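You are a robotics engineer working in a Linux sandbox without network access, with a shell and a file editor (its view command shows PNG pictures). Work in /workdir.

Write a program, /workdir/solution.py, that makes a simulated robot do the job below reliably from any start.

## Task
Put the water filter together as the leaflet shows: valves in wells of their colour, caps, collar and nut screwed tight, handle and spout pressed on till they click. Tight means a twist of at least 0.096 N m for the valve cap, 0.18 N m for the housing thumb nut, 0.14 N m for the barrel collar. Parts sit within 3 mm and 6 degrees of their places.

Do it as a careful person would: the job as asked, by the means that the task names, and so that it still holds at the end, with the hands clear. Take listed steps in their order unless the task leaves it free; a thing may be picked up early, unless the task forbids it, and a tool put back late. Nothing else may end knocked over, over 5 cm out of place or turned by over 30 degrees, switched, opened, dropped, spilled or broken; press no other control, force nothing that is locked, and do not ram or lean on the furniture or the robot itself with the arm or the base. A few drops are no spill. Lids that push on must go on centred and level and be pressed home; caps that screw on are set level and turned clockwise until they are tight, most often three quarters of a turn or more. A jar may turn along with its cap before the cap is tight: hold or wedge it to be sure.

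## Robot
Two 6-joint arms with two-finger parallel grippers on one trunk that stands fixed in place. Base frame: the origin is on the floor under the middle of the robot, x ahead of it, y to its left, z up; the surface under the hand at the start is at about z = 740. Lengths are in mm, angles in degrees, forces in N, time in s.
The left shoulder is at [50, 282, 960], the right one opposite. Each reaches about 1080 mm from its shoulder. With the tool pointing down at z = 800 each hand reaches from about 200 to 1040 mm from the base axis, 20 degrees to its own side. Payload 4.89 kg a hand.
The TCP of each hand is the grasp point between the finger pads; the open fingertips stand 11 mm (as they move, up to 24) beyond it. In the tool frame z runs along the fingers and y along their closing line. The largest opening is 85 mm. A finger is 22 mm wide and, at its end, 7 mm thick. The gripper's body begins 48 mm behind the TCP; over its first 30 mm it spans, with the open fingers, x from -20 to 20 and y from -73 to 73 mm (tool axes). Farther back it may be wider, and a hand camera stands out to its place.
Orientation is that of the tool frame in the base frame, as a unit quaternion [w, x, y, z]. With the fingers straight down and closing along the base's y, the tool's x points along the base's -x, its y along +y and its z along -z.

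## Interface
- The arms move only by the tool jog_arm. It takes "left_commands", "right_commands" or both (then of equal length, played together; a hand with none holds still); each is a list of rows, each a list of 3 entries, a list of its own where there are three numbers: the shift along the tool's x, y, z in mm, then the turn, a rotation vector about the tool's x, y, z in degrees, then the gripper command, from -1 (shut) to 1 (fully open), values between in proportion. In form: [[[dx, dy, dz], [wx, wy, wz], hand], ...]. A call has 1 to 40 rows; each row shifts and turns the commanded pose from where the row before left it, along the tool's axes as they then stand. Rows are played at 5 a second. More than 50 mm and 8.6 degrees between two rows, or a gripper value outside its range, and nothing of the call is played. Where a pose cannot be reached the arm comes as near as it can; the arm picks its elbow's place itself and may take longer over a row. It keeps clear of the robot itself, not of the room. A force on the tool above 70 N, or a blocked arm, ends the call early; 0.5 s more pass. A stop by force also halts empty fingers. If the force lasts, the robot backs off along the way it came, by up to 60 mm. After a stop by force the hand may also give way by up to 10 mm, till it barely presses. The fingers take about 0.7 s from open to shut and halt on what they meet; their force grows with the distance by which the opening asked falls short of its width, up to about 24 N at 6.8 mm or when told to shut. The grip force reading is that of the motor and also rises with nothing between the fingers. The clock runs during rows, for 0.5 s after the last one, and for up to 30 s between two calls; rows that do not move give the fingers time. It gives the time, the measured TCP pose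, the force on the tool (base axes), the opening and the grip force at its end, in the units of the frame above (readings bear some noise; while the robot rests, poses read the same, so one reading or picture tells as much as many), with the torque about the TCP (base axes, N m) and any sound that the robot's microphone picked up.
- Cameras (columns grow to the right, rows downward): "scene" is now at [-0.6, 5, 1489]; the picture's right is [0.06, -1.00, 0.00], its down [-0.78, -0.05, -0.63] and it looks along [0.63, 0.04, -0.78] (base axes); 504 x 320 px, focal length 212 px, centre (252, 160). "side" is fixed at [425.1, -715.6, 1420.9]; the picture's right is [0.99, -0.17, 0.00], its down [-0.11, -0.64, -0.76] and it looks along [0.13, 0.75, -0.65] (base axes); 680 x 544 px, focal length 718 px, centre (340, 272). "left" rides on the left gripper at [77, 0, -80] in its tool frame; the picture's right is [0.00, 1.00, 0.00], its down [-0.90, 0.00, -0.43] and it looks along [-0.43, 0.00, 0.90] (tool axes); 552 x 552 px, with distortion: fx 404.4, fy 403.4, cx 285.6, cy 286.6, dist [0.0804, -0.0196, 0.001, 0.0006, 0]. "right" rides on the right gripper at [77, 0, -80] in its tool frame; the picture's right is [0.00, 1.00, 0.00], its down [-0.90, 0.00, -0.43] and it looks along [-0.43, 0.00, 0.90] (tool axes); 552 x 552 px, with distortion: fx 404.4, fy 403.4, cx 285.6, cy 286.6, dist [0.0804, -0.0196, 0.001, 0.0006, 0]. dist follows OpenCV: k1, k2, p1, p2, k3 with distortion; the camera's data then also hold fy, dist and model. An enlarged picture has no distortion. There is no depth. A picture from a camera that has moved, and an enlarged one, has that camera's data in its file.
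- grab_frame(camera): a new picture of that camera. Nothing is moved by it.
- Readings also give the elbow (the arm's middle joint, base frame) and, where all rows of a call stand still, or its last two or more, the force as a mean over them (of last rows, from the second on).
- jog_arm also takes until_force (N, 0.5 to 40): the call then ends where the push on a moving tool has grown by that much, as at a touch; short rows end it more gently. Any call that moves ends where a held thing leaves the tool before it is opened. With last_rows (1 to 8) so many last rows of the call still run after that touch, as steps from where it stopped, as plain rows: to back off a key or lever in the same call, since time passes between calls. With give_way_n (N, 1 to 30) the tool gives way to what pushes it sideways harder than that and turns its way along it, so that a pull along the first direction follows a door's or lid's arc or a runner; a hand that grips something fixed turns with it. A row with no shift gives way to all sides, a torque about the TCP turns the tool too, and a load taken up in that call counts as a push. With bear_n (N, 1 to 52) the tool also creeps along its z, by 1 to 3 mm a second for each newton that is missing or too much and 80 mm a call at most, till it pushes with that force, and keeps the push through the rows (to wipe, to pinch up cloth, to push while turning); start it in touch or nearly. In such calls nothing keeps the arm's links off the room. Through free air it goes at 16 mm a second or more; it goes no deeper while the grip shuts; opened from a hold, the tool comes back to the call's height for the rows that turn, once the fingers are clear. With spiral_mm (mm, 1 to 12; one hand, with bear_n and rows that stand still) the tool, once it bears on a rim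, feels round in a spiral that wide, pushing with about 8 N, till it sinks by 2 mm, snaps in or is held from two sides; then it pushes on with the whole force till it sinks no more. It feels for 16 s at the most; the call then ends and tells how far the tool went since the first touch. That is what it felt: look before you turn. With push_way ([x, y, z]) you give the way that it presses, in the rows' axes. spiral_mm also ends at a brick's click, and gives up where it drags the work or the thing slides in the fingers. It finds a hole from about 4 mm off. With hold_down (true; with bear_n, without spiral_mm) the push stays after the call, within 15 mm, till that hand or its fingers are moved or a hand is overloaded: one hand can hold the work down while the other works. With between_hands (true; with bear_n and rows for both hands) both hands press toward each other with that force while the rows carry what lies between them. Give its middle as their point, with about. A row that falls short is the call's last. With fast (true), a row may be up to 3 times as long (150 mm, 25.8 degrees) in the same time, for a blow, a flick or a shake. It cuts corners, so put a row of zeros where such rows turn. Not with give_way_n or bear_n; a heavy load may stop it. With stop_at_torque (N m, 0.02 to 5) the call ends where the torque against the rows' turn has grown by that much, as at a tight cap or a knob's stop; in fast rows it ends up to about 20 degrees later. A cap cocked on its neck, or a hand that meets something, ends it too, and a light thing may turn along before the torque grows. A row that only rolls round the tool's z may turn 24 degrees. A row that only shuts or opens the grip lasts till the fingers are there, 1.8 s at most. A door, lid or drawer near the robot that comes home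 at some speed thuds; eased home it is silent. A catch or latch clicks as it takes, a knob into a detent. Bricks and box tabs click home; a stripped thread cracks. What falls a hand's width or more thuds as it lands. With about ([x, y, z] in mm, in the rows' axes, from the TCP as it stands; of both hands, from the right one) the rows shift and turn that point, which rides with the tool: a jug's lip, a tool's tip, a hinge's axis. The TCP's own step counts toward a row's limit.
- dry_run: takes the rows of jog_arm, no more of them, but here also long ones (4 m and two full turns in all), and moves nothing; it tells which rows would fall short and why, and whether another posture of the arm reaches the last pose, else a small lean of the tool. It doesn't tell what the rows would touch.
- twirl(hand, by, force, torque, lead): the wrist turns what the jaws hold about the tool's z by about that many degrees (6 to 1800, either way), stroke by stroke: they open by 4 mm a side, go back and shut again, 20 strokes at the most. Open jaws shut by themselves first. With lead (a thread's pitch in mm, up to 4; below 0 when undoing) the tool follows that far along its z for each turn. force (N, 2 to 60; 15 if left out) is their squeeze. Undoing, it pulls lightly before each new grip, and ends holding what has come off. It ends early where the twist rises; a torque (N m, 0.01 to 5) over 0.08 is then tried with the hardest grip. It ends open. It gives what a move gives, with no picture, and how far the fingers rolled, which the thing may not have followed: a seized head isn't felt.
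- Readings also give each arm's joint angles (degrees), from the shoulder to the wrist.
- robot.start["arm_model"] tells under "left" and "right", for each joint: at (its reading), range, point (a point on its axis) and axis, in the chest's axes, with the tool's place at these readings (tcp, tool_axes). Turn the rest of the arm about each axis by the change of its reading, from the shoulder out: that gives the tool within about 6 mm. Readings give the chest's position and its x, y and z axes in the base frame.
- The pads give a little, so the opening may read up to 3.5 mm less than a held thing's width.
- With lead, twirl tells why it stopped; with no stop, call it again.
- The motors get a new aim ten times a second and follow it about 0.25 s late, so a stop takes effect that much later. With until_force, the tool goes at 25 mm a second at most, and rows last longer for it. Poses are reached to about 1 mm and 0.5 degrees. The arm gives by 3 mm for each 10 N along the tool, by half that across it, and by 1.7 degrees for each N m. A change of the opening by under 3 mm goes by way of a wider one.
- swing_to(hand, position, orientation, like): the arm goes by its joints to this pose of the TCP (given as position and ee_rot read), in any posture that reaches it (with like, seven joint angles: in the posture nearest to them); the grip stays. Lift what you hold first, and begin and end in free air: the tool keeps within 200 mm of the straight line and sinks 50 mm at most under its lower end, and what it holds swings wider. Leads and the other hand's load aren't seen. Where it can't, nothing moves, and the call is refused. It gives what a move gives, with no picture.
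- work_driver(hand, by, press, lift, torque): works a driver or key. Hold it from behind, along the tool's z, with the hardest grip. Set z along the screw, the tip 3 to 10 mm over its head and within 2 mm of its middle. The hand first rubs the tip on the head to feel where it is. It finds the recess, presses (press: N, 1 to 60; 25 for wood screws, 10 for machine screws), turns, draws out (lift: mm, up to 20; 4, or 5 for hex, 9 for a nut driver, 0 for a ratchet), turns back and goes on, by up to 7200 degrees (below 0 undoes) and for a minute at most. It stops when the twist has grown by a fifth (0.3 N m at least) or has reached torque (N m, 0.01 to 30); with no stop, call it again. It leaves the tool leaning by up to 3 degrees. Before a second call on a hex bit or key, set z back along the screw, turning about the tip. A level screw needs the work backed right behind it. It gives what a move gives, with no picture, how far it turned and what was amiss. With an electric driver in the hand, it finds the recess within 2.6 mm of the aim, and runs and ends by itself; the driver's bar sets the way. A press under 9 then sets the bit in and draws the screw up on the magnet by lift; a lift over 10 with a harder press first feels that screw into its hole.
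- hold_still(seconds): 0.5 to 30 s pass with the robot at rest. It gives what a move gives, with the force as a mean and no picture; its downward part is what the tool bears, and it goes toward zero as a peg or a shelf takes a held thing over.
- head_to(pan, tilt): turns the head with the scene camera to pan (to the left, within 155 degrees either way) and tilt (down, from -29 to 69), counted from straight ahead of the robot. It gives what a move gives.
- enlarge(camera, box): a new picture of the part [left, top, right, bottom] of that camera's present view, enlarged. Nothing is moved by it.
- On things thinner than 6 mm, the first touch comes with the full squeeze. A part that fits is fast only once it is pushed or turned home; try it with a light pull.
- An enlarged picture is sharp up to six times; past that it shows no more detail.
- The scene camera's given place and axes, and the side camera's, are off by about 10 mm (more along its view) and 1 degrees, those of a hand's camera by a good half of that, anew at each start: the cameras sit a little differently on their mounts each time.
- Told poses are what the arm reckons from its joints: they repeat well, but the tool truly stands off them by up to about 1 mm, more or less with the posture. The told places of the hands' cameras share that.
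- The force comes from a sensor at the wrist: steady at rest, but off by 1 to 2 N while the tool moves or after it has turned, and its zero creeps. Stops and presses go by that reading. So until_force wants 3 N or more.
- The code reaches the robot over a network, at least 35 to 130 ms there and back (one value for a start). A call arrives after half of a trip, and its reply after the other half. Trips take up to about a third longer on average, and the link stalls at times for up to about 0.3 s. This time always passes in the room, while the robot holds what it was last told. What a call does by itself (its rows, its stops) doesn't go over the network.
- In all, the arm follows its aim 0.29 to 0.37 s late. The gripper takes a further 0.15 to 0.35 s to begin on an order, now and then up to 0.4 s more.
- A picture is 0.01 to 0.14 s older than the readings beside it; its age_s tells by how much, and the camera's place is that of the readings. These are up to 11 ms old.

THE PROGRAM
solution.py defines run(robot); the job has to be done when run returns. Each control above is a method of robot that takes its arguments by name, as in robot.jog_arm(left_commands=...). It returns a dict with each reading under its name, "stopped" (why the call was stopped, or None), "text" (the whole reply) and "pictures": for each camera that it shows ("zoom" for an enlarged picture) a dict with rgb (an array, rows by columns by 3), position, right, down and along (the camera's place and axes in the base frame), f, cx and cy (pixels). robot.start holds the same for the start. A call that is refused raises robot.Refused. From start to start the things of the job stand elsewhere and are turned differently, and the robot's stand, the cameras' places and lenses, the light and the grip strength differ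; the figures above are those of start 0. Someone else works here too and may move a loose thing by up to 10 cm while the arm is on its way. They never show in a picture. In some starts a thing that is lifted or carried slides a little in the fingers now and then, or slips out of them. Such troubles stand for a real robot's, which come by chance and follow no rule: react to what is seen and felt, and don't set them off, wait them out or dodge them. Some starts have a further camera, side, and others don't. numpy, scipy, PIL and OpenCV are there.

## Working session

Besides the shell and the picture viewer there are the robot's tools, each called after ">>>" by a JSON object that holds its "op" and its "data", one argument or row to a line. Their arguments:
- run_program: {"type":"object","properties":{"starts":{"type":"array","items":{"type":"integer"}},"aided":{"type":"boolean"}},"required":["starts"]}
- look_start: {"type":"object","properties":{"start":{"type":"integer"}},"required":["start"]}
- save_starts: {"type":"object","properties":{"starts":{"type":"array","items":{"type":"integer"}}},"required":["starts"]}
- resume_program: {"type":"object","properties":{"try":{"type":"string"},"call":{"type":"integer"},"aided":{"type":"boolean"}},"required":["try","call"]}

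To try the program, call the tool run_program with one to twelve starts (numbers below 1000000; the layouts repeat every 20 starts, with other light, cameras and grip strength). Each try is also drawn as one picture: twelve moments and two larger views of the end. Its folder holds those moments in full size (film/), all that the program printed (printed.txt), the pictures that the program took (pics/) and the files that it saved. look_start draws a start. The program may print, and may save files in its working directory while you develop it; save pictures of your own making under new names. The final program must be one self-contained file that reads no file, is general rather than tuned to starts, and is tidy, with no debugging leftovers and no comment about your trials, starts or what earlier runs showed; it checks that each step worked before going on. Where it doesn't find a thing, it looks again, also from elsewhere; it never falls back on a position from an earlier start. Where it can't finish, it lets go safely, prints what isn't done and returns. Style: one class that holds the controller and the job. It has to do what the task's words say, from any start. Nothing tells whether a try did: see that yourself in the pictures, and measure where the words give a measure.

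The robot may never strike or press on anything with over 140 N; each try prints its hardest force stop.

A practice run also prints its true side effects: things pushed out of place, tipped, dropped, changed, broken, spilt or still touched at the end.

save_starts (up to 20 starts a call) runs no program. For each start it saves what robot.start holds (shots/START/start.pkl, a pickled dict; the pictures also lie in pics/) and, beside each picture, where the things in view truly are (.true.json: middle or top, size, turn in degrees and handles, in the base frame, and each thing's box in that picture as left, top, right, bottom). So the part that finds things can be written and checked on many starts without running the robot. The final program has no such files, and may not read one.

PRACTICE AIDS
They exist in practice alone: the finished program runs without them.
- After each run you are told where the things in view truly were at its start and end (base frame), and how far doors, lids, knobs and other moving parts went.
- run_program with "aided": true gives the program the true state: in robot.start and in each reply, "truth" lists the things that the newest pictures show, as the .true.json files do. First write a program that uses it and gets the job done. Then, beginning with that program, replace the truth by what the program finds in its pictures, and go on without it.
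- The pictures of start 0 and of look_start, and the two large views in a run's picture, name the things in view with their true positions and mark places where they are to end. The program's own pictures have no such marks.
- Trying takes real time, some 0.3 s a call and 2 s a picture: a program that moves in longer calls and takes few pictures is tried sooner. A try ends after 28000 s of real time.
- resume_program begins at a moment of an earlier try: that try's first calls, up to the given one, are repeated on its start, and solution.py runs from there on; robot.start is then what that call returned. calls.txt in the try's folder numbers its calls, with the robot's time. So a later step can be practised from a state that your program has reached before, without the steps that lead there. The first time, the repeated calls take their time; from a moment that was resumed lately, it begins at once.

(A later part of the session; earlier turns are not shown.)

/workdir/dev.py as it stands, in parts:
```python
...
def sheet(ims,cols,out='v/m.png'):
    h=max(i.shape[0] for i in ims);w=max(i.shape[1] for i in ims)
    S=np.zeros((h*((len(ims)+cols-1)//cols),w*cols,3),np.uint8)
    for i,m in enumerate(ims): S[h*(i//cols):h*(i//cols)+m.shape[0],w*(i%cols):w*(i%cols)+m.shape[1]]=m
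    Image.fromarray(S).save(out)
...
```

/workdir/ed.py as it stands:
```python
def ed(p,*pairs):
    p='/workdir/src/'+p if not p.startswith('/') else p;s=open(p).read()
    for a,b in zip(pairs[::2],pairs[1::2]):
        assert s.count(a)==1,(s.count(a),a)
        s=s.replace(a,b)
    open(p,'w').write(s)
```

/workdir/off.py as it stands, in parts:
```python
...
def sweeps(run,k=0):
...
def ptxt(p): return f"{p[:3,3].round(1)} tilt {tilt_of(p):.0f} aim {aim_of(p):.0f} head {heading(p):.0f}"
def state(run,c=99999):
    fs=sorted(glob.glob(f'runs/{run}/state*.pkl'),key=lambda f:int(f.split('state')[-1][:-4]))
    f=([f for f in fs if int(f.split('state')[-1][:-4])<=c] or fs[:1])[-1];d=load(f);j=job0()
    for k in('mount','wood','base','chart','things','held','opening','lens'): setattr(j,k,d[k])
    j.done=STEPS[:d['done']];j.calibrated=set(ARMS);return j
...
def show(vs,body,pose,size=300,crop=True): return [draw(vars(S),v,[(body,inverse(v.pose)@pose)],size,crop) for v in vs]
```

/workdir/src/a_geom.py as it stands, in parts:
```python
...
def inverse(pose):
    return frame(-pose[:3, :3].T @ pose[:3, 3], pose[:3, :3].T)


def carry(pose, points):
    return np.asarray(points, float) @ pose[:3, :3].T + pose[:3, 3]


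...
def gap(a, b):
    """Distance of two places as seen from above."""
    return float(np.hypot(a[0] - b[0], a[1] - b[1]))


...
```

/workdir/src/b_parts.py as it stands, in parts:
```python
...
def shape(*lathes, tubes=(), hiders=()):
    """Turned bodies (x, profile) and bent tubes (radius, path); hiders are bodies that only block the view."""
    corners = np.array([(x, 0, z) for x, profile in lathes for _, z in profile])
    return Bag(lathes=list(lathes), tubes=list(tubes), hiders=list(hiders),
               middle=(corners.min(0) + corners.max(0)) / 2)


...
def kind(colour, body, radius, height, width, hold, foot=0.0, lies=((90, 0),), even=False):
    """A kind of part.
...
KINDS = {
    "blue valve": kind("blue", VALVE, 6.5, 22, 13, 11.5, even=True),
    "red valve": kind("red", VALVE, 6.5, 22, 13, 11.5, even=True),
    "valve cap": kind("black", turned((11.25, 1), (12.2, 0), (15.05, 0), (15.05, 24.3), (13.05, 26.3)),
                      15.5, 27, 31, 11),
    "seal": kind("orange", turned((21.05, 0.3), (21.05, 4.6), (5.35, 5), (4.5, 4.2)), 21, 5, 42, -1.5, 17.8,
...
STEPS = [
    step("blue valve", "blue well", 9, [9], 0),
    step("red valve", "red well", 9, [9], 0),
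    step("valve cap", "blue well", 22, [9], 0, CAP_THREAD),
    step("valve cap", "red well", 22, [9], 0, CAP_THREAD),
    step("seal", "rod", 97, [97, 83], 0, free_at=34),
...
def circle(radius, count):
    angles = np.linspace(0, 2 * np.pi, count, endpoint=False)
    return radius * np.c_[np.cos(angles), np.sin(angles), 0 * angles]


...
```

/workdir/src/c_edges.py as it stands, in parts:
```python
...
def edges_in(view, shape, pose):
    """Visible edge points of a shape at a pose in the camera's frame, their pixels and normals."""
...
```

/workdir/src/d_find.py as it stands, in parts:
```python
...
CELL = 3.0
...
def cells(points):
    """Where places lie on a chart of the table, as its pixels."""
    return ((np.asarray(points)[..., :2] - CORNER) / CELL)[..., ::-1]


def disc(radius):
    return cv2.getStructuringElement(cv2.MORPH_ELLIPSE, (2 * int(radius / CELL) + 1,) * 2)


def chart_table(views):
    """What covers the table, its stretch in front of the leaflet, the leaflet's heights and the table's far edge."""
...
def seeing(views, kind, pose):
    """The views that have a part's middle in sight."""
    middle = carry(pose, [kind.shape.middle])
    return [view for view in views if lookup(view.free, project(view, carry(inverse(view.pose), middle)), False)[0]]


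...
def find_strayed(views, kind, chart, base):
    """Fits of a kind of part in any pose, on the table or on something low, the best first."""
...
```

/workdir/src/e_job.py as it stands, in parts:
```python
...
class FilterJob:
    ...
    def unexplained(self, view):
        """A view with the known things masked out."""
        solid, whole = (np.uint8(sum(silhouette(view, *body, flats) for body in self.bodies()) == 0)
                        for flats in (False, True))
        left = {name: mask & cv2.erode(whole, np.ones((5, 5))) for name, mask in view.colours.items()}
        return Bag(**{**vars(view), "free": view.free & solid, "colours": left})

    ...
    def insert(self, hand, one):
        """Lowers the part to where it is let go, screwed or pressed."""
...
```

```bash
cd /workdir && sed -n 360,700p src/e_job.py
```

```text
                          grasp=grasp, width=width, opening=min(width + slack, 85.0))

    def ready_plans(self, one, thing):
        """Plans to take a standing part so that it can go straight to its site."""
        kind, margins, site = one.kind, self.margins(without=thing), self.site(one, 230)[:3, 3]
        for grasp in top_grasps(kind, thing.pose) if tilt_of(thing.pose) < 12 else []:
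            askew = 10 * abs((inverse(grasp) @ thing.pose)[1, 0]) * len(kind.shape.tubes)
            cost = self.crowding(grasp, kind.width + 16, margins) + 180 - tilt_of(grasp) + askew
            yield from (plan for plan in self.plan(one, thing, thing.pose, grasp, kind.width, 16, cost, margins)
                        if reaches(plan.hand, tool(site, easy_yaw(plan.hand, site))))

    def moving_plans(self, one, thing):
        """Plans to take a part in any way, to carry it to where there is room and if possible to stand it up."""
        kind, margins = one.kind, self.margins(without=thing)
        for pose, axes, width, places, costs in any_grasps(kind, thing.pose):
            turn = frame(axes=axes)
            held = inverse(turn) @ pose
            costs = costs + (tilt_of(tool((0, 0, 0), 0, resting_pitch(kind, held)) @ held) / 5
                             + (180 - tilt_of(axes)) / 30 + 6 * abs(axes[2, 1]))
            way = places[:, None] + np.outer((0, 20, 60) if abs(axes[2, 1]) > 0.1 else [0], way_out(turn))
            for slack, risk in ((16, 0), (8, 4)):
                total = costs + risk + self.crowding(turn, width + slack, margins, way).max(1)
                grasp = frame(places[total.argmin()], axes)
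                yield from self.plan(one, thing, pose, grasp, width, slack, total.min(), margins)

    def pick(self, plan):
        """Takes hold of a part, after a look from high up and one from close by."""
        hand, thing, grasp = plan.hand, plan.thing, plan.grasp
        kind, out = KINDS[thing.name], way_out(plan.grasp)
        depth = extent(kind, plan.pose)[1] - carry(grasp, lattice((-11, 11), [0], [tips(plan.width)]))[:, 2].min()
        above = frame((depth + 25) * out) @ grasp
        self.opening[hand] = 85.0
        self.travel(hand, at_height(above, max(HIGH, above[2, 3])))
        self.check_scene(self.see(hand))
        self.things = [rest for rest in self.things if rest is not thing]
        self.failed.append(grasp)
        self.opening[hand] = plan.opening
        self.move(hand, above)
        view = self.see(hand, carry(plan.pose, bulk(kind, margin=10)))
        found = refine_part([view], kind, plan.pose, (3, 3, 0, 0, 0, 3))
        if found.match < 0.25:
            raise Mishap(f"the {thing.name} is no longer where it was")
        grasp = frame((*found.x[:2], 0)) @ grasp
        self.move(hand, frame((depth + 10) * out) @ grasp, grasp, stride=5, until_force=10)
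        self.grip(hand, 0)
        if not -6 < self.width(hand) - plan.width < 3 or self.width(hand) < 2:
            raise Mishap(f"the fingers did not get hold of the {thing.name}")
        self.failed.pop()
        self.held[hand] = Bag(name=thing.name, width=self.width(hand),
                              pose=squared(inverse(self.pose(hand)) @ found.pose))

    def free_spot(self, hand):
        """The tool's pose for setting the held part down where there is room to take it up again."""
        held, margins, best = self.held[hand], self.margins(), (np.inf, None)
        kind = KINDS[held.name]
        rest = tool((0, 0, 0), 0, resting_pitch(kind, held.pose))
        corners = carry(rest, lattice((-11, 11), [0], [tips(held.width) + 1]))
        rest = raised(rest, TABLE - min(extent(kind, rest @ held.pose)[0], *corners[:, 2]))
        room = CELL * cv2.distanceTransform((margins[0] == TABLE) & self.chart.usable, cv2.DIST_L2, 3)
        spots = lattice(range(330, 880, 40), spread(480, 40), [0])
        for spot, space in zip(spots, lookup(room, cells(spots), False)):
            for yaw in range(0, 360, 30) if space > kind.radius + 25 else []:
                poses = [upright(*spot, yaw) @ rest]
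                if tilt_of(rest @ held.pose) > 12:
                    poses.append(tool(spot + (0, 0, TABLE + 25), aim_of(poses[0] @ held.pose), 50))
                if all(self.clears(hand, each, margins) for each in poses):
                    shared = reaches(other(hand), tool((*spot[:2], HIGH), easy_yaw(other(hand), spot)))
                    cost = (sum(self.crowding(each, held.width + 16, margins) for each in poses)
                            + max(0, abs(wrist_turn(hand, poses[-1])) - 120) / 10 + max(0, 110 - space) / 10
                            + gap(spot, self.pose(hand)[:3, 3]) / 300 + 2 * (not shared))
                    best = min(best, (cost, poses[0]), key=lambda pair: pair[0])
        if best[1] is None:
            raise Mishap(f"there is no room to put the {held.name} down")
        return best[1]

    def set_aside(self, hand):
        """Puts the held part down on a free spot of the table, as upright as the grasp allows."""
        held, goal = self.held[hand], self.free_spot(hand)
        self.travel(hand, raised(goal, 25))
        floor = (goal @ held.pose)[2, 3] - TABLE - DECK
        self.sink(hand, floor - 6, 4, [floor, floor - 5])
        pose = on_table(KINDS[held.name], self.pose(hand) @ held.pose)
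        self.let_go(hand)
        if tilt_of(pose) < 12:
            self.things.append(Bag(name=held.name, pose=settled(KINDS[held.name], pose)))
        else:
            self.examine(held.name, pose)

    def fetch(self, one):
        """Takes a step's part, a stray one first, into a hand that reaches its site, and tells which hand."""
        for _ in range(5):
            things = [thing for thing in self.things if thing.name == one.name]
            strays = [thing for thing in things if tilt_of(thing.pose) > 12 or thing.pose[2, 3] > TABLE + DECK - 4]
            plan = ready = cheapest(plan for thing in strays or things for plan in self.ready_plans(one, thing))
            if ready.cost > DETOUR:
                moving = cheapest(plan for thing in strays or things for plan in self.moving_plans(one, thing))
                plan = moving if moving.cost + DETOUR < ready.cost else ready
            if plan.cost == np.inf:
                raise Mishap(f"no {one.name} was found within reach")
            self.pick(plan)
            if plan is not ready or not self.on_site(one, plan.pose):
                self.move(plan.hand, frame(25 * way_out(plan.grasp)) @ self.pose(plan.hand), stride=10)
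            if plan is ready:
                return plan.hand
            self.set_aside(plan.hand)
        raise Mishap(f"the {one.name} could not be stood up")

    # ------------------------------------------------------------ fitting

    def working_yaw(self, hand, one):
        """A yaw of the hand that keeps the fingers off the site's neighbours and the camera's view clear."""
        place, along = self.site(one, 0)[:3, 3], heading(self.base)
        if one.kind.shape.tubes:
            return along - heading(DOWN @ self.held[hand].pose[:3, :3])
        offsets = {"red well": (40, 0, -30), "blue well": (220, 140)}.get(one.site, (140, -140, 40, -40))
        yaws = [along + offset for offset in offsets if abs(wrap(along + offset - easy_yaw(hand, place))) < 160]
        return yaws[0] if "well" in one.site else min(yaws, key=lambda yaw: abs(wrap(yaw)))

    def holding_at(self, hand, one, level):
        """The tool's pose that has the held part upright over its site, at a level."""
        held, place = self.held[hand].pose, self.site(one, level)[:3, 3]
        axes = tool(place, self.working_yaw(hand, one))[:3, :3]
        axes = spin(np.degrees(np.cross(axes @ held[:3, 2], (0, 0, 1)))) @ axes
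        return frame(place - axes @ held[:3, 3], axes)

    def level(self, hand):
        """Height of the held part's bottom over the deck."""
        return (self.pose(hand) @ self.held[hand].pose)[2, 3] - TABLE - DECK

    def measure_hold(self, hand, view):
        """Finds how the part sits in the fingers, in which it may have slid or tilted."""
        held, kind = self.held[hand], KINDS[self.held[hand].name]
        view = Bag(**{**vars(view), "pose": self.mount[hand], "free": view.free | bool(kind.shape.tubes)})
        shifts = lattice(spread(6, 1), [0], np.arange(-4, 18))
        tried = [slide(view, kind.shape, frame(axes=spin((0, tilt, 0))) @ held.pose, shifts, 0.8)
                 for tilt in spread(12, 3)]
        fits = [refine_part([view], kind, pose, (1.5, 1, 1.5, 0, tilt, 3 * len(kind.shape.tubes)))
                for pose, tilt in ((held.pose, 0), (held.pose, 2), (max(tried, key=lambda pair: pair[0])[1], 2))]
        found = max(fits, key=lambda each: each.match + 0.15 * (each is fits[0]))
        if found.match < 0.25:
            raise Mishap(f"the {held.name} could not be made out in the fingers")
        held.pose = found.pose

    def offer(self, hand, one):
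        """Brings the held part right over its site, measuring both in one picture."""
        kind = one.kind
        self.travel(hand, self.holding_at(hand, one, one.top + 22) @ frame((-0.8 * kind.radius, 0, 0)))
        view = self.see(hand, np.vstack([carry(self.site(one, one.top - 8), lattice(*[(-20, 20)] * 3)),
                                         carry(self.pose(hand) @ self.held[hand].pose, bulk(kind))]))
        self.measure_hold(hand, view)
        view.free &= 1 - cv2.dilate(silhouette(view, kind.shape, view.tool @ self.held[hand].pose), np.ones((9, 9)))
        found = refine([view], assembly(self.done, one.site), self.base, (2, 2, 0, 0, 0, 0), 4)
        if found.match < 0.25:
            raise Mishap(f"the {one.site} is not where it was")
        self.base = found.pose
        self.move(hand, self.holding_at(hand, one, one.top + 8))

    def settle(self, hand, one):
        """Nudges the hand until the held part is within a hair of its site's axis."""
        for _ in range(4):
            miss = (self.site(one, self.level(hand)) - self.pose(hand) @ self.held[hand].pose)[:3, 3]
            if np.linalg.norm(miss) < 0.35:
                return
            self.jog(hand, [(0.7 * miss @ self.pose(hand)[:3, :3], (0, 0, 0))])

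    def sink(self, hand, goal, force, gates):
        """Lowers the held part toward a level, slowly at the gates, until it pushes with a force."""
        level, rows = self.level(hand), []
        down = -self.pose(hand)[2, :3]
        while level > goal + 0.05:
            stride = 1.2 if any(-2 < level - gate < 6 for gate in gates) else 4.5
            rows.append((down * min(stride, level - goal), (0, 0, 0)))
            level -= stride
        self.jog(hand, rows + [STILL], until_force=force)

    def lower(self, hand, one, goal, enough):
        """Sinks the part until it is low enough, feeling round for the mouth wherever it catches."""
        force, stalls = 5, 0
        while self.level(hand) > enough:
            before = self.level(hand)
            self.sink(hand, goal, force, [*one.gates, one.seat])
            if self.level(hand) > max(enough, before - 1.5):
                stalls += 1
                if stalls > 3:
                    raise Mishap(f"the {one.name} does not go onto the {one.site}")
                self.jog(hand, [STILL] * 2, bear_n=8, spiral_mm=1.5 + stalls)
            force = 8

    def insert(self, hand, one):
        """Lowers the part to where it is let go, screwed or pressed."""
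        for gate in one.gates:
            if self.level(hand) > gate - 1:
                self.lower(hand, one, gate + 3, gate + 5)
                self.settle(hand, one)
        goal = one.free_at or one.seat + (one.thread.pitch * one.thread.turns if one.thread else 0)
        self.lower(hand, one, goal - (0 if one.free_at else 2), one.top - 3 if one.snaps else goal + 1.5)

    def press(self, hand, one):
        """Pushes the held part down, harder each time, until it clicks."""
        for force in (10, 20, 30, 40):
            if any("snap" in sound or "click" in sound for sound in self.sounds):
                return
            self.sink(hand, one.seat - 2 - 0.3 * force, force, [one.seat, one.seat - 8])
        if self.level(hand) > one.seat + 1.5:
            raise Mishap(f"the {one.name} does not click home")

    def stroke_range(self, hand, one):
        """The wrist's turn at the start of a stroke, and its length; at the wells the fingers keep off the barrel."""
        if "well" not in one.site:
            return 160, 320
        askew = (bearing_of(hand, self.pose(hand))[6] - heading(self.base) + 90) % 180 - 90
        middle = wrist_turn(hand, self.pose(hand)) - askew
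        return min(middle + 44, 165), min(middle + 44, 165) - max(middle - 44, -165)

    def stroke(self, hand, one, angle, pace, torque):
        """Turns the gripped part clockwise, bearing down so that the base stays; tells whether the twist stopped it."""
        rows = [((0, 0, BEARING), (0, 0, 0)), *rolling(angle, one.thread.pitch * angle / 360, pace), STILL,
                ((0, 0, -BEARING), (0, 0, 0))]
        stopped = self.jog(hand, rows, stop_at_torque=torque)["stopped"]
        if abs(self.width(hand) - one.kind.width) > 5 or stopped and "torque" not in stopped:
            raise Mishap(f"the fingers lost the {one.name} while turning it")
        return bool(stopped)

    def wind_back(self, hand, one, start, left):
        """Rows that open the fingers and take them to a stroke's start, on a part with some degrees left to go."""
        pose, kind = self.pose(hand), one.kind
        height = self.site(one, one.seat + one.thread.pitch * max(left, 0) / 360 + kind.hold + tips(kind.width))[2, 3]
        return [(*STILL, kind.width + 11), *rolling(wrist_turn(hand, pose) - start, pose[2, 3] - height, 23.9)]

    def screw(self, hand, one, left):
        """Runs the held part some degrees down its thread, to shortly before its end, and tightens it."""
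        middle = carry(self.pose(hand) @ self.held[hand].pose, (0, 0, one.kind.hold + tips(one.kind.width)))
        self.held[hand] = None
        self.grip(hand, one.kind.width + 11)
        self.move(hand, tool(middle, bearing_of(hand, self.pose(hand))[6]))
        start, span = self.stroke_range(hand, one)
        for _ in range(40):
            if left < 50:
                break
            self.jog(hand, self.wind_back(hand, one, start, left) + [(*STILL, 0)])
            self.stroke(hand, one, min(span, left - 40), 23.9, 0.3 + span / 1000)
            left -= start - wrist_turn(hand, self.pose(hand))
        self.tighten(hand, one, start, span)

    def tighten(self, hand, one, start, span):
        """Turns slowly until the twist has twice in a row been more than that of tight."""
        tight = 0
        for count in range(14):
            back = 7 * (count % 4)
            loose = self.jog(hand, self.wind_back(hand, one, start - back, 0) + [STILL] * 2)[f"{hand}_ft_torque"][2]
            shut = self.jog(hand, [(*STILL, 0), STILL, STILL])[f"{hand}_ft_torque"][2]
            torque = one.thread.tight + (0.1 if count < 6 else 0.05) - np.clip(shut - loose, -0.2, 0.05)
            tight = tight + 1 if self.stroke(hand, one, min(span - back, 40 if tight else 75), 2.5, torque) else 0
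            if tight == 2:
                # A stop rolls the wrist back a little, so the last motion has to be a forward one.
                self.stroke(hand, one, 4, 1.5, 1.0)
                return
        raise Mishap(f"the {one.name} does not get tight")

    def inspect(self, hand, one):
        """Looks whether a step's part has stayed in its seat, and where the base now is."""
        view = self.see(hand)
        found = refine([view], assembly(self.done + [one]), self.base, (3, 3, 0, 0, 0, 2), 6)
        if found.match > 0.3:
            self.base = found.pose
        found = refine([view], assembly(self.done + [one], one), self.base, (0.3, 0.3, 2, 0, 0, 0))
        if found.match < 0.22 or not -4.5 < found.x[2] < 3:
            raise Mishap(f"the {one.name} was not seen in its seat")

    def install(self, one):
        """Does a step of the leaflet; a part that is already on its site is taken on from there."""
        there = [thing for thing in self.things if thing.name == one.name and self.on_site(one, thing.pose)]
        above = there[0].pose[2, 3] - self.site(one, one.seat)[2, 3] if there else np.inf
        if above < 2 and not (one.thread or one.snaps):
            self.things = [thing for thing in self.things if thing is not there[0]]
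            return
        hand = self.fetch(one)
        if not self.on_site(one, self.pose(hand) @ self.held[hand].pose):
            above = np.inf
            self.offer(hand, one)
            self.sounds.clear()
        self.insert(hand, one)
        if one.thread:
            self.screw(hand, one, 360 * min(one.thread.turns, (above - 0.5) / one.thread.pitch))
        if one.snaps:
            self.press(hand, one)
        self.let_go(hand)
        self.inspect(hand, one)

    # ------------------------------------------------------------ the whole

    def back_out(self, one):
        """Raises the hands after a mishap; a part that is well onto its site is left there."""
        for hand in ARMS:
            pose, held = self.pose(hand), self.held[hand]
            if held and not (self.on_site(one, pose @ held.pose) and self.level(hand) < one.gates[0] - 3):
                self.move(hand, at_height(pose, max(pose[2, 3], HIGH + 40)), stride=15)
            elif held or pose[2, 3] < HIGH - 5:
                self.let_go(hand)
            if not self.held[hand]:
                self.opening[hand] = 85.0

    def persist(self, one):
        """Tries a step until it has worked, with a new look at the table, from elsewhere, after each mishap."""
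        for attempt, shift in enumerate(SHIFTS):
            try:
                if attempt:
                    self.back_out(one)
                if attempt or self.chart is None:
                    self.survey(one, shift)
                self.install(one)
                return True
            except Mishap as mishap:
                print(f"{one.name}: {mishap}")
        return False

    def clear_hands(self, one):
        """Puts down what a hand still holds and takes both hands away from the work."""
        try:
            self.back_out(one)
            for hand in ARMS:
                if self.held[hand]:
                    self.set_aside(hand)
            for hand in ARMS:
                self.park(hand)
        except Mishap as mishap:
            print(f"The hands could not be cleared: {mishap}")

    def work(self):
        for one in STEPS:
            self.sounds.clear()
            if not self.persist(one):
                print("Not done:", ", ".join(f"{rest.name} on the {rest.site}" for rest in STEPS[len(self.done):]))
                break
            self.done.append(one)
        self.clear_hands(one)


def run(robot):
    FilterJob(robot).work()
```

```bash
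cd /workdir && cat z_dev.py z_exp.py off.py /tmp/t7.py /tmp/t1.py /tmp/t2.py; cat build.sh story.sh ed.py; ls runs
```

```text
# ================= dev only
import pickle, traceback, time as _t, inspect as _ins, sys as _sys
np.set_printoptions(precision=2,suppress=True,linewidth=200)
LOG=_sys.stdout
def log(*a): print(*a,file=LOG,flush=True)
def _who(n=2): return _sys._getframe(n).f_code.co_name
def ptxt(p): return f"{p[:3,3].round(1)} tilt {tilt_of(p):.0f} aim {aim_of(p):.0f} head {heading(p):.0f}"
def _wrapfit(fn):
    def f(*a,**k):
        r=fn(*a,**k);who=_who()
        if who in('pick','offer','inspect','check_scene','examine'): log('  fit',who,r.x,'m %.2f sh %.2f'%(r.match,r.share))
        return r
    return f
refine=_wrapfit(refine);refine_part=_wrapfit(refine_part);right_way_round=_wrapfit(right_way_round)
class Dev(FilterJob):
    n=0;c=0;one=STEPS[0]
    def call(s,name,**k):
        r=super().call(name,**k);s.c+=1
        if name in('jog_arm','twirl','swing_to'):
            h=k.get('hand') or [x for x in ARMS if x+'_commands' in k][0]
            st=[f.function for f in _ins.stack(0)[1:6] if f.function not in('jog','install','work','run','call')][:3]
            extra=[l for l in r['text'].split('\n') if not l.startswith(('left','right','chest','head','time','truth'))]
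            p=np.array(r[h+'_position']);p=p if s.base is None or not any(x in st for x in('insert','screw','press','offer','stroke','lower','settle')) else carry(inverse(s.base),p)
            log(f"#{s.c} {r['time_s']}",h[0],'<'.join(st),len(k.get(h+'_commands',[])),p,('L'+str(carry(inverse(s.site(s.one,0)),(s.pose(h)@s.held[h].pose)[:3,3]).round(1)) if s.held[h] else ''),'F',r[h+'_force'],'T',r[h+'_ft_torque'],'w',r[h+'_gripper_width'],r[h+'_grip_force'],'j6',r[h+'_joint angles'][-1],' | '.join(extra)[:200])
        return r
    def see(s,h,points=None):
        v=super().see(h,points);who=_who()
        pickle.dump(dict(rgb=v.rgb.round().astype(np.uint8),f=v.f,centre=v.centre,free=v.free.copy(),tool=v.tool,pose=v.pose,hand=h,wood=s.wood.get(h),width=s.width(h),base=s.base,done=len(s.done),
            held=s.held[h] and vars(s.held[h]).copy(),things=[vars(t).copy() for t in s.things],truth=s.now.get('truth')),open(f'{s.n:03}_{who}.pkl','wb'));log('  pic',s.n,who);s.n+=1
        return v
    def calibrate(s,h):
        m=s.mount[h];super().calibrate(h);d=inverse(m)@s.mount[h];log('mount',h,d[:3,3],turn_of(d[:3,:3]),'base',s.base[:3,3],heading(s.base))
    def save(s,name):
        pickle.dump(dict(mount=s.mount,wood=s.wood,base=s.base,chart=s.chart,things=s.things,done=len(s.done),held=s.held,opening=s.opening,lens=s.lens,c=s.c),open(name,'wb'))
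    def survey(s,*a,**k):
        log('--- survey');t=_t.process_time()
        try: super().survey(*a,**k)
        except Mishap as e: log('MISHAP',e);raise
        log('stock',[(t.name,t.pose[:3,3].round(),round(tilt_of(t.pose))) for t in s.things],'missing',s.missing(),'cpu %.0f'%(_t.process_time()-t));s.save(f'state{s.c}.pkl')
    def examine(s,name,pose):
        log('examine',name,ptxt(pose));r=super().examine(name,pose);log('examined',r,ptxt(s.things[-1].pose) if r else '');return r
    def look_on_site(s,one):
        n=len(s.things);super().look_on_site(one);log('on site?',ptxt(s.things[-1].pose) if len(s.things)>n else 'no')
    def pick(s,plan):
        log('plan',plan.hand,plan.thing.name,ptxt(plan.thing.pose),'cost %.1f'%plan.cost,'ready',plan.ready,'lean %.0f'%(180-tilt_of(plan.grasp)),'w',plan.width);return super().pick(plan)
    def measure_hold(s,h,view):
        a=s.held[h].pose;super().measure_hold(h,view);b=s.held[h].pose;log('  hold',b[:3,3]-a[:3,3],turn_of(b[:3,:3]@a[:3,:3].T))
    def persist(s,one):
        s.one=one;log('=====',one.name,one.site);r=super().persist(one);s.save(f'state{s.c}.pkl');return r
    def install(s,one,*a,**k):
        try: return super().install(one,*a,**k)
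        except Mishap as e: log('MISHAP',e);raise
def run(robot):
    global LOG
    LOG=open('log.txt','w')
    job=JOB(robot)
    try: job.work()
    except Exception: print(traceback.format_exc()[-450:]);log(traceback.format_exc())
    print('done',len(job.done),job.now['time_s'])
JOB=Dev
ORDER={0:[(8,'I'),(9,'I')],2:[(13,'L'),(2,'I')],4:[(10,'L'),(11,'I')],6:[(10,''),(12,'I'),(13,'N')],
       8:[(0,'N'),(1,'N'),(2,'N'),(3,'N')],9:[(4,'N'),(5,'N'),(6,'N'),(7,'N')],12:[(8,'N'),(9,'N'),(13,'N')],14:[(10,'N'),(11,'N'),(12,'N')]}
class Exp(Dev):
    drop=False;mode='';flip=False
    def tr(s,name):
        log('TRUTH',[(t['centre'],t['yaw'],t['tilt']) for t in s.now.get('truth',[]) if t['name']==name])
    def look_on_site(s,one): super().look_on_site(one);s.tr(one.name)
    def examine(s,name,pose):
        r=super().examine(name,pose);s.tr(name)
        if r: log('  middle',carry(s.things[-1].pose,KINDS[name].shape.middle))
        return r
    def jog(s,hand,rows,**k):
        if s.drop and s.held[hand]:
            s.drop=False;i=int(s.rng.uniform(.3,1.0)*len(rows))-1;w=s.width(hand)+10;log('DROP row',i,'of',len(rows))
            rows=[(*r[:2],w if i<=n<i+4 else 0) for n,r in enumerate(rows+[STILL]*6)]
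        return super().jog(hand,rows,**k)
    def offer(s,hand,one):
        if s.mode=='N': s.mode='';s.drop=True
        return super().offer(hand,one)
    def fetch(s,one):
        k=one.kind
        if s.mode in('L','I'):
            s.mode='F' if s.mode=='I' else '';P=[]
            for t in s.things:
                if t.name==one.name:
                    m=s.margins(t)
                    for y in ([heading(t.pose)+90,heading(t.pose)-90] if k.shape.tubes else range(0,360,10)):
                        g=tool(carry(t.pose,(0,0,max(k.hold,9))),y,-40)@frame((0,0,-tips(k.width)+(0 if k.hold<20 else 8)))
                        P+=[Bag(cost=s.crowding(h,g,k.width+16,m)+abs(wrist_turn(h,g))/100,hand=h,thing=t,pose=t.pose,grasp=g,width=k.width,ready=False) for h in ARMS if s.clears(h,g,m)]
            p=min(P,key=lambda p:p.cost);s.pick(p);s.move(p.hand,raised(s.pose(p.hand),25),stride=10);s.set_aside(p.hand);s.things.pop();raise Mishap('laid')
        if s.mode=='F':
            s.mode='';t=[t for t in s.things if t.name==one.name and 15<tilt_of(t.pose)<150]
            if t:
                t[0].pose=end_for_end(k,t[0].pose)
                for _ in range(3):
                    p=min(s.plans(one,t[0]),key=lambda p:p.cost);s.pick(p);s.move(p.hand,raised(s.pose(p.hand),25),stride=10);s.set_aside(p.hand);t=[s.things[-1]]
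                    if tilt_of(t[0].pose)<15: break
                s.things.pop();raise Mishap('inverted')
        return super().fetch(one)
    def work(s):
        n=start_id(s.robot);s.rng=np.random.default_rng(n);o=[i for i,_ in ORDER[n]]
        STEPS[:]=[STEPS[i] for i in o]+[x for i,x in enumerate(STEPS) if i not in o]
        for one,(_,s.mode) in zip(STEPS,ORDER[n]):
            s.sounds.clear()
            if not s.persist(one): print('FAILED',one.name);break
            s.done.append(one)
        s.clear_hands(one)
JOB=Exp
SHIFTS=SHIFTS[:5]
from dev import *
import solution as S, json, time
from solution import *
def job0(start=0):
    class R: pass
    r=R();r.start=load(f'shots/{start}/start.pkl');return FilterJob(r)
def truth(n):
    T={}
    for f in glob.glob(f'shots/{n}/pics/*.true.json'):
        for t in json.load(open(f))['things']: T[(t['name'],*t.get('centre',t.get('top',[0,0]))[:2])]=t
    return list(T.values())
def sweeps(run,k=0):
    fs=sorted(glob.glob(f'runs/{run}/*_sweep.pkl'));fs=fs[8*k:8*k+8] if k>=0 else fs[-8:]
    vs=[view(f) for f in fs];m={}
    for f in sorted(glob.glob(f'runs/{run}/[0-9]*.pkl'))[::-1]:
        p=load(f)
        if p['hand'] not in m: m[p['hand']]=inverse(p['tool'])@p['pose']
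        if len(m)==2: break
    for h in ARMS:
        w=np.median([wood_tint(v) for v in vs if v.hand==h],axis=0)
        for v in vs:
            if v.hand==h: v.colours=colours(v,w);v.pose=v.tool@m[h]
    return vs,m
def ptxt(p): return f"{p[:3,3].round(1)} tilt {tilt_of(p):.0f} aim {aim_of(p):.0f} head {heading(p):.0f}"
def state(run,c=99999):
    fs=sorted(glob.glob(f'runs/{run}/state*.pkl'),key=lambda f:int(f.split('state')[-1][:-4]))
    f=([f for f in fs if int(f.split('state')[-1][:-4])<=c] or fs[:1])[-1];d=load(f);j=job0()
    for k in('mount','wood','base','chart','things','held','opening','lens'): setattr(j,k,d[k])
    j.done=STEPS[:d['done']];j.calibrated=set(ARMS);return j
def V(run,*ns): return [view(glob.glob(f'runs/{run}/{n:03}_*.pkl')[0]) for n in ns]
def P(x,y,z,tilt=0,aim=0,roll=0): return frame((x,y,z),spin((0,0,aim))@spin((0,tilt,0))@spin((0,0,roll)))
def show(vs,body,pose,size=300,crop=True): return [draw(vars(S),v,[(body,inverse(v.pose)@pose)],size,crop) for v in vs]
import sys;sys.path.insert(0,'/workdir')
from off import *
ims=[]
cases=[('014_start8',1,'blue valve',None),('014_start6',2,'spout',66),('014_start12',1,'filter housing',32),('014_start14',3,'pump handle',76),('014_start14',1,'piston',32),('014_start9',1,'seal',32),('014_start2',2,'valve cap',66)]
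for run,k,name,n in cases[int(sys.argv[1])::2]:
    vs,_=sweeps(run,k);j=state(run,0);j.base=vs[0].base;j.things=[Bag(**t) for t in vs[0].things];kind=KINDS[name];one=[o for o in STEPS if o.name==name][0]
    j.done={'014_start6':[STEPS[10],STEPS[12]],'014_start14':STEPS[10:9+k],'014_start2':[STEPS[13]]}.get(run,[])
    j.chart=c=chart_table(vs);ims.append(np.dstack([c.covered*200,c.usable*100,c.leaflet.clip(0,255)]).astype(np.uint8))
    t=time.process_time();F=find_strayed([j.unexplained(v) for v in vs],kind,c,j.base);print(run,name,len(F),'%.0fs'%(time.process_time()-t),[t['centre'] for t in vs[1].truth if t['name']==name],c.edge)
    seen=[]
    for f in F:
        m=carry(f.pose,kind.shape.middle)
        if f.match>.15 and all(gap(m,q)>30 for q in seen): seen.append(m);print('   %.2f'%f.match,ptxt(f.pose))
    pose=F[0].pose
    if n:
        vs=[j.unexplained(v) for v in V(run,*range(n,n+4))];t=time.process_time();F=find_strayed(vs,kind,c,j.base)
        a,b=[judge(vs,kind,p,(3,3,3,4,4,4)) for p in(F[0].pose,end_for_end(kind,F[0].pose))];pose=settled(kind,right_way_round(vs,kind,F[0]).pose)
        print('  close %.2f (%.2f %d | %.2f %d)'%(F[0].match,a.match,a.count,b.match,b.count),ptxt(pose),'%.0fs'%(time.process_time()-t))
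    th=Bag(name=name,pose=pose);j.things.append(th);t=time.process_time()
    r=cheapest(j.ready_plans(one,th));ps=sorted(j.moving_plans(one,th),key=lambda p:p.cost);print('  ready',r.cost,len(ps),'%.0fs'%(time.process_time()-t))
    for p in ps[:3]:
        held=inverse(p.grasp)@p.pose
        print('    %.1f'%p.cost,p.hand,'lean %.0f roll %.0f'%(180-tilt_of(p.grasp),np.degrees(np.arcsin(p.grasp[2,1]))),p.width,p.opening,'after %.0f'%tilt_of(tool((0,0,0),0,resting_pitch(kind,held))@held),carry(held,kind.shape.middle))
sheet(ims,2,f'v/m{sys.argv[1]}.png')
import sys;sys.path.insert(0,'/workdir')
from off import *
for n in range(20):
    j=job0(n);T=truth(n)
    b=[t for t in T if t['name']=='filter base'][0]
    j.base=upright(*b['centre'][:2],TABLE,b['yaw'])@frame((6.5,0,0))
    j.chart=Bag(covered=np.zeros(CELLS,np.uint8),usable=np.ones(CELLS,np.uint8),heights=np.zeros(CELLS,np.float32))
    for t in T:
        if t['name'] in KINDS:
            k=KINDS[t['name']];p=upright(*t['centre'][:2],TABLE+k.foot,t['yaw'])
            if t['name']=='spout': p=p@frame((-13,0,0))
            j.things.append(Bag(name=t['name'],pose=p))
    out=[];t0=time.process_time()
    for one in STEPS:
        ps=[p for th in j.things if th.name==one.name for p in j.plans(one,th)]
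        if not ps: out.append(one.name+' NONE '+str([th.pose[:2,3] for th in j.things if th.name==one.name]));j.done.append(one);continue
        p=min(ps,key=lambda p:p.cost)
        j.things=[t for t in j.things if t is not p.thing]
        if p.cost>9: 
            out.append(f"{one.name} {p.thing.pose[:2,3]} {p.hand} cost {p.cost:.1f} ready {p.ready} lean {180-tilt_of(p.grasp):.0f}")
        j.held[p.hand]=Bag(name=one.name,width=p.width,pose=inverse(p.grasp)@p.thing.pose)
        if p.ready:
            for lev in (one.top+22,one.seat):
                if not reaches(p.hand,j.holding_at(p.hand,one,lev)): out.append(f'{one.name} site unreachable {p.hand} {lev} wt {wrist_turn(p.hand,j.holding_at(p.hand,one,lev)):.0f}')
        else:
            t1=time.process_time();g=j.free_spot(p.hand);out.append(f'-> {g[:3,3]} {time.process_time()-t1:.1f}s')
        j.held[p.hand]=None
        j.done.append(one)
    print(n,j.base[:2,3].round(),b['yaw'],'%.1fs'%(time.process_time()-t0),out)
import sys;sys.path.insert(0,'/workdir')
from off import *
for run in ['011_start106','011_start109','011_start110','011_start112']:
    j=job0();vs,j.mount=sweeps(run,0);j.calibrated=set(ARMS)
    t0=time.process_time();j.find_base(vs);t1=time.process_time();j.chart=chart_table(vs);j.take_stock(vs);t2=time.process_time()
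    print(run,'base',j.base[:3,3],'missing',j.missing(),'%.1f %.1f'%(t1-t0,t2-t1))
    print('  ',[(t.name[:6],round(judge(vs,KINDS[t.name],t.pose,(1,1,0,0,0,1),2).match,2)) for t in j.things])
    if run[-3:] in('106','110'):
        vs,_=sweeps(run,1)
        print('  2nd',[(t.name[:6],round(judge(vs,KINDS[t.name],t.pose,(1,1,0,0,0,1),2).match,2)) for t in j.things], vs[0].done)
#!/bin/sh
# build.sh [extra files]: solution.py = src/*.py + extras
cd /workdir && cat src/*.py "$@" > solution.py && python -c "import solution"
#!/bin/sh
for r in "$@"; do echo "#### $r"; grep -E "=====|MISHAP|DROP|plan |examine|TRUTH|middle|on site|cpu|leant|Error" runs/$r/log.txt | sed 's/^stock.*missing/missing/' | cut -c1-150; done
def ed(p,*pairs):
    p='/workdir/src/'+p if not p.startswith('/') else p;s=open(p).read()
    for a,b in zip(pairs[::2],pairs[1::2]):
        assert s.count(a)==1,(s.count(a),a)
        s=s.replace(a,b)
    open(p,'w').write(s)
002_start5
003_start5
004_start5
005_start5
006_start5
007_start0
007_start11
007_start19
007_start3
007_start7
007_start8
008_start0
008_start1
008_start2
008_start3
009_start0
009_start1
009_start3
009_start4
010_start0
010_start1
010_start4
011_start106
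011_start109
011_start110
011_start112
012_start10
013_start1
013_start3
013_start5
013_start7
014_start0
014_start12
014_start14
014_start2
014_start4
014_start6
014_start8
014_start9
```

```bash
cd /workdir && python - <<'E'
from ed import ed
ed('d_find.py','''def disc(radius):''','''def stamp(chart, place, radius, value):
    cv2.circle(chart, cells(place).round().astype(int).tolist(), round(radius / CELL), float(value), -1)


def disc(radius):''')
E
./build.sh && (python /tmp/t7.py 0 > /tmp/o0 2>&1 & python /tmp/t7.py 1 > /tmp/o1 2>&1; wait; cat /tmp/o0 /tmp/o1); cat dev.py
```

```text
014_start8 blue valve 12 1s [[839.0, 113.0, 747.0]] 1077.0
   0.80 [829.  110.2 746.1] tilt 91 aim 18 head -162
  ready inf 77 3s
    34.9 left lean 9 roll 0 12.9 28.9 after 90 [-10.22  -0.    22.93]
    35.3 left lean 9 roll 0 12.9 28.9 after 90 [-9.04  0.   22.72]
    35.3 left lean 1 roll 0 12.9 28.9 after 90 [-17.6    0.    20.15]
014_start12 filter housing 30 17s [[597.0, 88.0, 766.0]] 1032.0
   0.81 [593.2  46.6 765.6] tilt 91 aim 85 head -92
  close 0.67 (0.67 3950 | 0.39 3933) [594.   46.6 766.7] tilt 90 aim 86 head 142 21s
  ready inf 670 10s
    27.6 left lean 25 roll -15 53.4 69.4 after 90 [38.72  0.   28.26]
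    27.7 left lean 18 roll -15 53.4 69.4 after 90 [45.65  0.   21.24]
    27.7 left lean 25 roll 15 53.4 69.4 after 90 [-38.72  -0.    28.26]
014_start14 piston 129 40s [[553.0, -95.0, 822.0]] 981.0
   0.80 [552.7 -93.4 766.2] tilt 0 aim -148 head 0
   0.60 [ 667.  -338.   878.1] tilt 179 aim -64 head -180
   0.46 [715.4  47.3 763. ] tilt 1 aim 113 head -0
   0.45 [ 664.9 -244.2  877.7] tilt 178 aim -107 head 180
   0.43 [654.3  23.1 765.9] tilt 94 aim -88 head 92
   0.43 [661.   64.5 746.9] tilt 87 aim -90 head -91
   0.42 [ 774.1 -340.1  753.9] tilt 93 aim -175 head 4
   0.41 [ 668.8 -164.2  765.2] tilt 93 aim 96 head -84
   0.40 [ 685.5 -222.4  755.4] tilt 94 aim -88 head 92
   0.38 [ 667.  -120.9  765.4] tilt 93 aim 96 head -84
   0.35 [ 810.9 -361.5  762.6] tilt 93 aim 151 head -28
   0.35 [550.1 -83.1 781. ] tilt 98 aim -65 head 116
   0.35 [ 810.3 -339.7  769.4] tilt 94 aim -153 head 28
   0.34 [739.8  52.4 782.4] tilt 95 aim 175 head -4
   0.31 [653.5  95.6 745.5] tilt 90 aim -88 head -90
   0.30 [ 638.5 -109.5  750.5] tilt 93 aim -1 head -180
   0.28 [ 673.5 -163.4  765.4] tilt 96 aim -147 head 35
   0.25 [958.7 140.8 753.5] tilt 95 aim -76 head 100
   0.24 [888.2  56.7 750.6] tilt 94 aim -153 head 28
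   0.24 [ 648.5 -180.   753. ] tilt 93 aim 40 head -140
   0.16 [971.2 114.5 780.6] tilt 94 aim -129 head 52
   0.15 [ 547.8 -114.7  753.7] tilt 94 aim -71 head 108
  close 0.80 (0.80 670 | 0.33 634) [553.1 -93.8 766. ] tilt 0 aim 40 head 0 26s
  ready 5.913560801645315 1122 10s
    6.0 right lean 0 roll 0 12 28 after 0 [ 5.   0.  61.3]
    6.0 right lean 0 roll 0 12 28 after 0 [ 5.   0.  61.3]
    6.0 right lean 0 roll 0 12 28 after 0 [ 5.  -0.  61.3]
014_start2 valve cap 54 7s [[425.0, 159.0, 753.0], [596.0, 184.0, 753.0]] 1032.0
   0.70 [424.9 160.4 740.9] tilt 1 aim -113 head -0
   0.49 [ 319.  -114.7  776.7] tilt 77 aim -180 head -178
   0.41 [649.4  49.7 778.7] tilt 84 aim -177 head -177
   0.35 [ 600.1 -141.4  766.4] tilt 177 aim -62 head -180
   0.29 [618.4  90.3 779.3] tilt 88 aim -93 head -92
  close 0.46 (0.46 1355 | 0.25 1737) [425.1 160.3 740. ] tilt 0 aim 141 head -0 6s
  ready 6.867900382089429 912 6s
    6.9 right lean 0 roll -0 30.1 46.1 after 0 [ 5.    0.   17.67]
    6.9 right lean 0 roll -0 30.1 46.1 after 0 [ 5.    0.   17.67]
    7.0 left lean 0 roll -0 30.1 46.1 after 0 [ 5.    0.   17.67]
014_start6 spout 255 26s [[586.0, -79.0, 748.0]] 1029.0
   0.72 [806.1 385.  755. ] tilt 4 aim -142 head -1
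   0.70 [578.5 -46.8 750. ] tilt 86 aim -51 head -140
   0.49 [838.8 -30.5 763.3] tilt 1 aim 169 head 141
   0.48 [785.1  19.3 737.2] tilt 1 aim 31 head 79
   0.47 [778.6  87.6 763.6] tilt 5 aim 131 head -101
   0.45 [532.8 209.9 737.7] tilt 4 aim -40 head -49
   0.42 [793.7 147.9 753.6] tilt 91 aim 103 head 13
   0.40 [891.2 -37.  755.5] tilt 86 aim 163 head 74
   0.39 [782.1 130.6 764.7] tilt 89 aim -49 head -139
   0.34 [824.1 336.9 779.4] tilt 93 aim 99 head 8
   0.30 [917.7 -29.4 754.2] tilt 93 aim 22 head 113
   0.17 [648.  -36.5 752.6] tilt 4 aim -100 head 24
  close 0.68 (0.67 1390 | 0.41 1318) [577.8 -46.4 752.5] tilt 91 aim -53 head -143 19s
  ready inf 280 6s
    26.8 right lean 10 roll 1 22.1 38.1 after 90 [-0.   -0.43 29.25]
    26.9 right lean 1 roll 1 22.1 38.1 after 90 [ 0.   -0.42 29.27]
    27.4 right lean 10 roll -1 22.1 38.1 after 90 [ 0.    0.42 29.25]
014_start14 pump handle 48 11s [[618.0, -124.0, 759.0]] 981.0
   0.69 [ 612.  -110.7  748. ] tilt 55 aim -62 head -72
  close 0.56 (0.56 2052 | 0.16 2567) [ 611.3 -110.1  749.4] tilt 56 aim -61 head -56 17s
  ready inf 276 8s
    27.1 right lean 13 roll -12 42 50 after 0 [-14.09  -0.    23.75]
    27.9 right lean 20 roll 12 42 50 after 0 [12.95  0.   25.08]
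    28.7 right lean 13 roll -12 42 58 after 0 [-14.09  -0.    23.75]
014_start9 seal 33 5s [[356.0, -160.0, 760.0], [486.0, -116.0, 787.0]] 981.0
   0.82 [ 483.3 -116.2  786.8] tilt 91 aim 8 head -172
  close 0.70 (0.42 1193 | 0.63 1195) [ 488.9 -115.4  787. ] tilt 90 aim -171 head -2 7s
  ready inf 880 10s
    9.7 right lean 50 roll 0 42.1 58.1 after 0 [ 5.69  0.   17.31]
    10.7 right lean 42 roll 15 42.1 58.1 after 0 [ 2.71 -0.   17.  ]
    11.4 left lean 50 roll 0 42.1 58.1 after 0 [ 5.69  0.   17.31]
import pickle,glob,sys
from PIL import Image
import numpy as np, cv2
np.set_printoptions(precision=2,suppress=True,linewidth=170)
def load(f): return pickle.load(open(f,'rb'))
def draw(G,view,items,size=500,crop=True):
    px=np.vstack([G['edges_in'](view,s,p).pixels for s,p in items]+[np.zeros((0,2))])
    H,W=view.rgb.shape[:2]
    if crop and len(px):
        lo,hi=px.min(0)-15,px.max(0)+15;c=(lo+hi)/2;w=max(hi-lo);lo=c-w/2
    else: lo=np.zeros(2);w=max(H,W)
    k=size/w
    im=cv2.warpAffine(view.rgb,np.array([[k,0,-lo[0]*k],[0,k,-lo[1]*k]]),(size,size),flags=cv2.INTER_CUBIC)
    im=(255*(im.clip(0,255)/255)**.75).astype(np.uint8)
    for q in (px-lo)*k: cv2.circle(im,(int(q[0]*16),int(q[1]*16)),10,(255,0,255),-1,cv2.LINE_AA,4)
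    return im
def sheet(ims,cols,out='v/m.png'):
    h=max(i.shape[0] for i in ims);w=max(i.shape[1] for i in ims)
    S=np.zeros((h*((len(ims)+cols-1)//cols),w*cols,3),np.uint8)
    for i,m in enumerate(ims): S[h*(i//cols):h*(i//cols)+m.shape[0],w*(i%cols):w*(i%cols)+m.shape[1]]=m
    Image.fromarray(S).save(out)
def plane(G,view,o,ex,ey,xr,yr,k,grid=10):
    xs=np.arange(xr[0],xr[1],1/k);ys=np.arange(yr[1],yr[0],-1/k)
    P=np.array(o)+xs[None,:,None]*np.array(ex)+ys[:,None,None]*np.array(ey)
    im=G['lookup'](view.rgb,G['project'](view,G['carry'](G['inverse'](view.pose),P)))
    im=(255*(im.clip(0,255)/255)**.75).astype(np.uint8)
    ov=im.copy()
    for x in range(int(np.ceil(xr[0]/grid)*grid),int(xr[1]),grid):
        u=int(round((x-xr[0])*k));cv2.line(ov,(u,0),(u,9999),(255,255,255),1);
    for y in range(int(np.ceil(yr[0]/grid)*grid),int(yr[1]),grid):
        u=int(round((yr[1]-y)*k));cv2.line(ov,(0,u),(9999,u),(255,255,255),1)
    im=cv2.addWeighted(im,.7,ov,.3,0)
    for x in range(int(np.ceil(xr[0]/grid)*grid),int(xr[1]),grid): cv2.putText(im,str(x),(int((x-xr[0])*k)+1,10),0,.35,(0,0,0))
    for y in range(int(np.ceil(yr[0]/grid)*grid),int(yr[1]),grid): cv2.putText(im,str(y),(1,int((yr[1]-y)*k)-1),0,.35,(0,0,0))
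    return im
def view(f):
    import solution as S
    p=load(f);v=S.Bag(**p);v.rgb=v.rgb.astype(np.float32)
    if v.wood is not None: v.colours=S.colours(v,v.wood)
    return v
```

```bash
cd /workdir && cat > /tmp/t8.py <<'E'
import sys;sys.path.insert(0,'/workdir')
from off import *
ims=[]
for run,k,name,N in [('014_start6',2,'spout',6),('014_start14',1,'piston',6)]:
    vs,_=sweeps(run,k);j=state(run,0);j.base=vs[0].base;j.things=[Bag(**t) for t in vs[0].things];kind=KINDS[name]
    j.done={'014_start6':[STEPS[10],STEPS[12]],'014_start14':STEPS[10:9+k]}.get(run,[])
    j.chart=c=chart_table(vs);us=[j.unexplained(v) for v in vs]
    F=find_strayed(us,kind,c,j.base);seen=[]
    for f in F:
        m=carry(f.pose,kind.shape.middle)
        if len(seen)<N and all(gap(m,q)>30 for q in seen):
            seen.append(m);sv=seeing(us,kind,f.pose) or us
            print(name,'%.2f'%f.match,f.count,len(sv),'%.2f'%f.share,ptxt(f.pose))
            v=max(sv,key=lambda v:len(edges_in(v,kind.shape,inverse(v.pose)@f.pose).points))
            ims+=show([v],kind.shape,f.pose,250)
sheet(ims,6)
E
python /tmp/t8.py
```

```text
spout 0.72 202 1 1.00 [806.1 385.  755. ] tilt 4 aim -142 head -1
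spout 0.70 723 4 0.81 [578.5 -46.8 750. ] tilt 86 aim -51 head -140
spout 0.49 412 2 1.00 [838.8 -30.5 763.3] tilt 1 aim 169 head 141
spout 0.48 404 2 1.00 [785.1  19.3 737.2] tilt 1 aim 31 head 79
spout 0.47 487 3 0.79 [778.6  87.6 763.6] tilt 5 aim 131 head -101
spout 0.45 515 3 0.86 [532.8 209.9 737.7] tilt 4 aim -40 head -49
piston 0.80 289 2 0.95 [552.7 -93.4 766.2] tilt 0 aim -148 head 0
piston 0.60 111 1 1.00 [ 667.  -338.   878.1] tilt 179 aim -64 head -180
piston 0.46 302 2 1.00 [715.4  47.3 763. ] tilt 1 aim 113 head -0
piston 0.45 327 2 1.00 [ 664.9 -244.2  877.7] tilt 178 aim -107 head 180
piston 0.43 788 4 0.92 [654.3  23.1 765.9] tilt 94 aim -88 head 92
piston 0.43 824 4 0.98 [661.   64.5 746.9] tilt 87 aim -90 head -91
```

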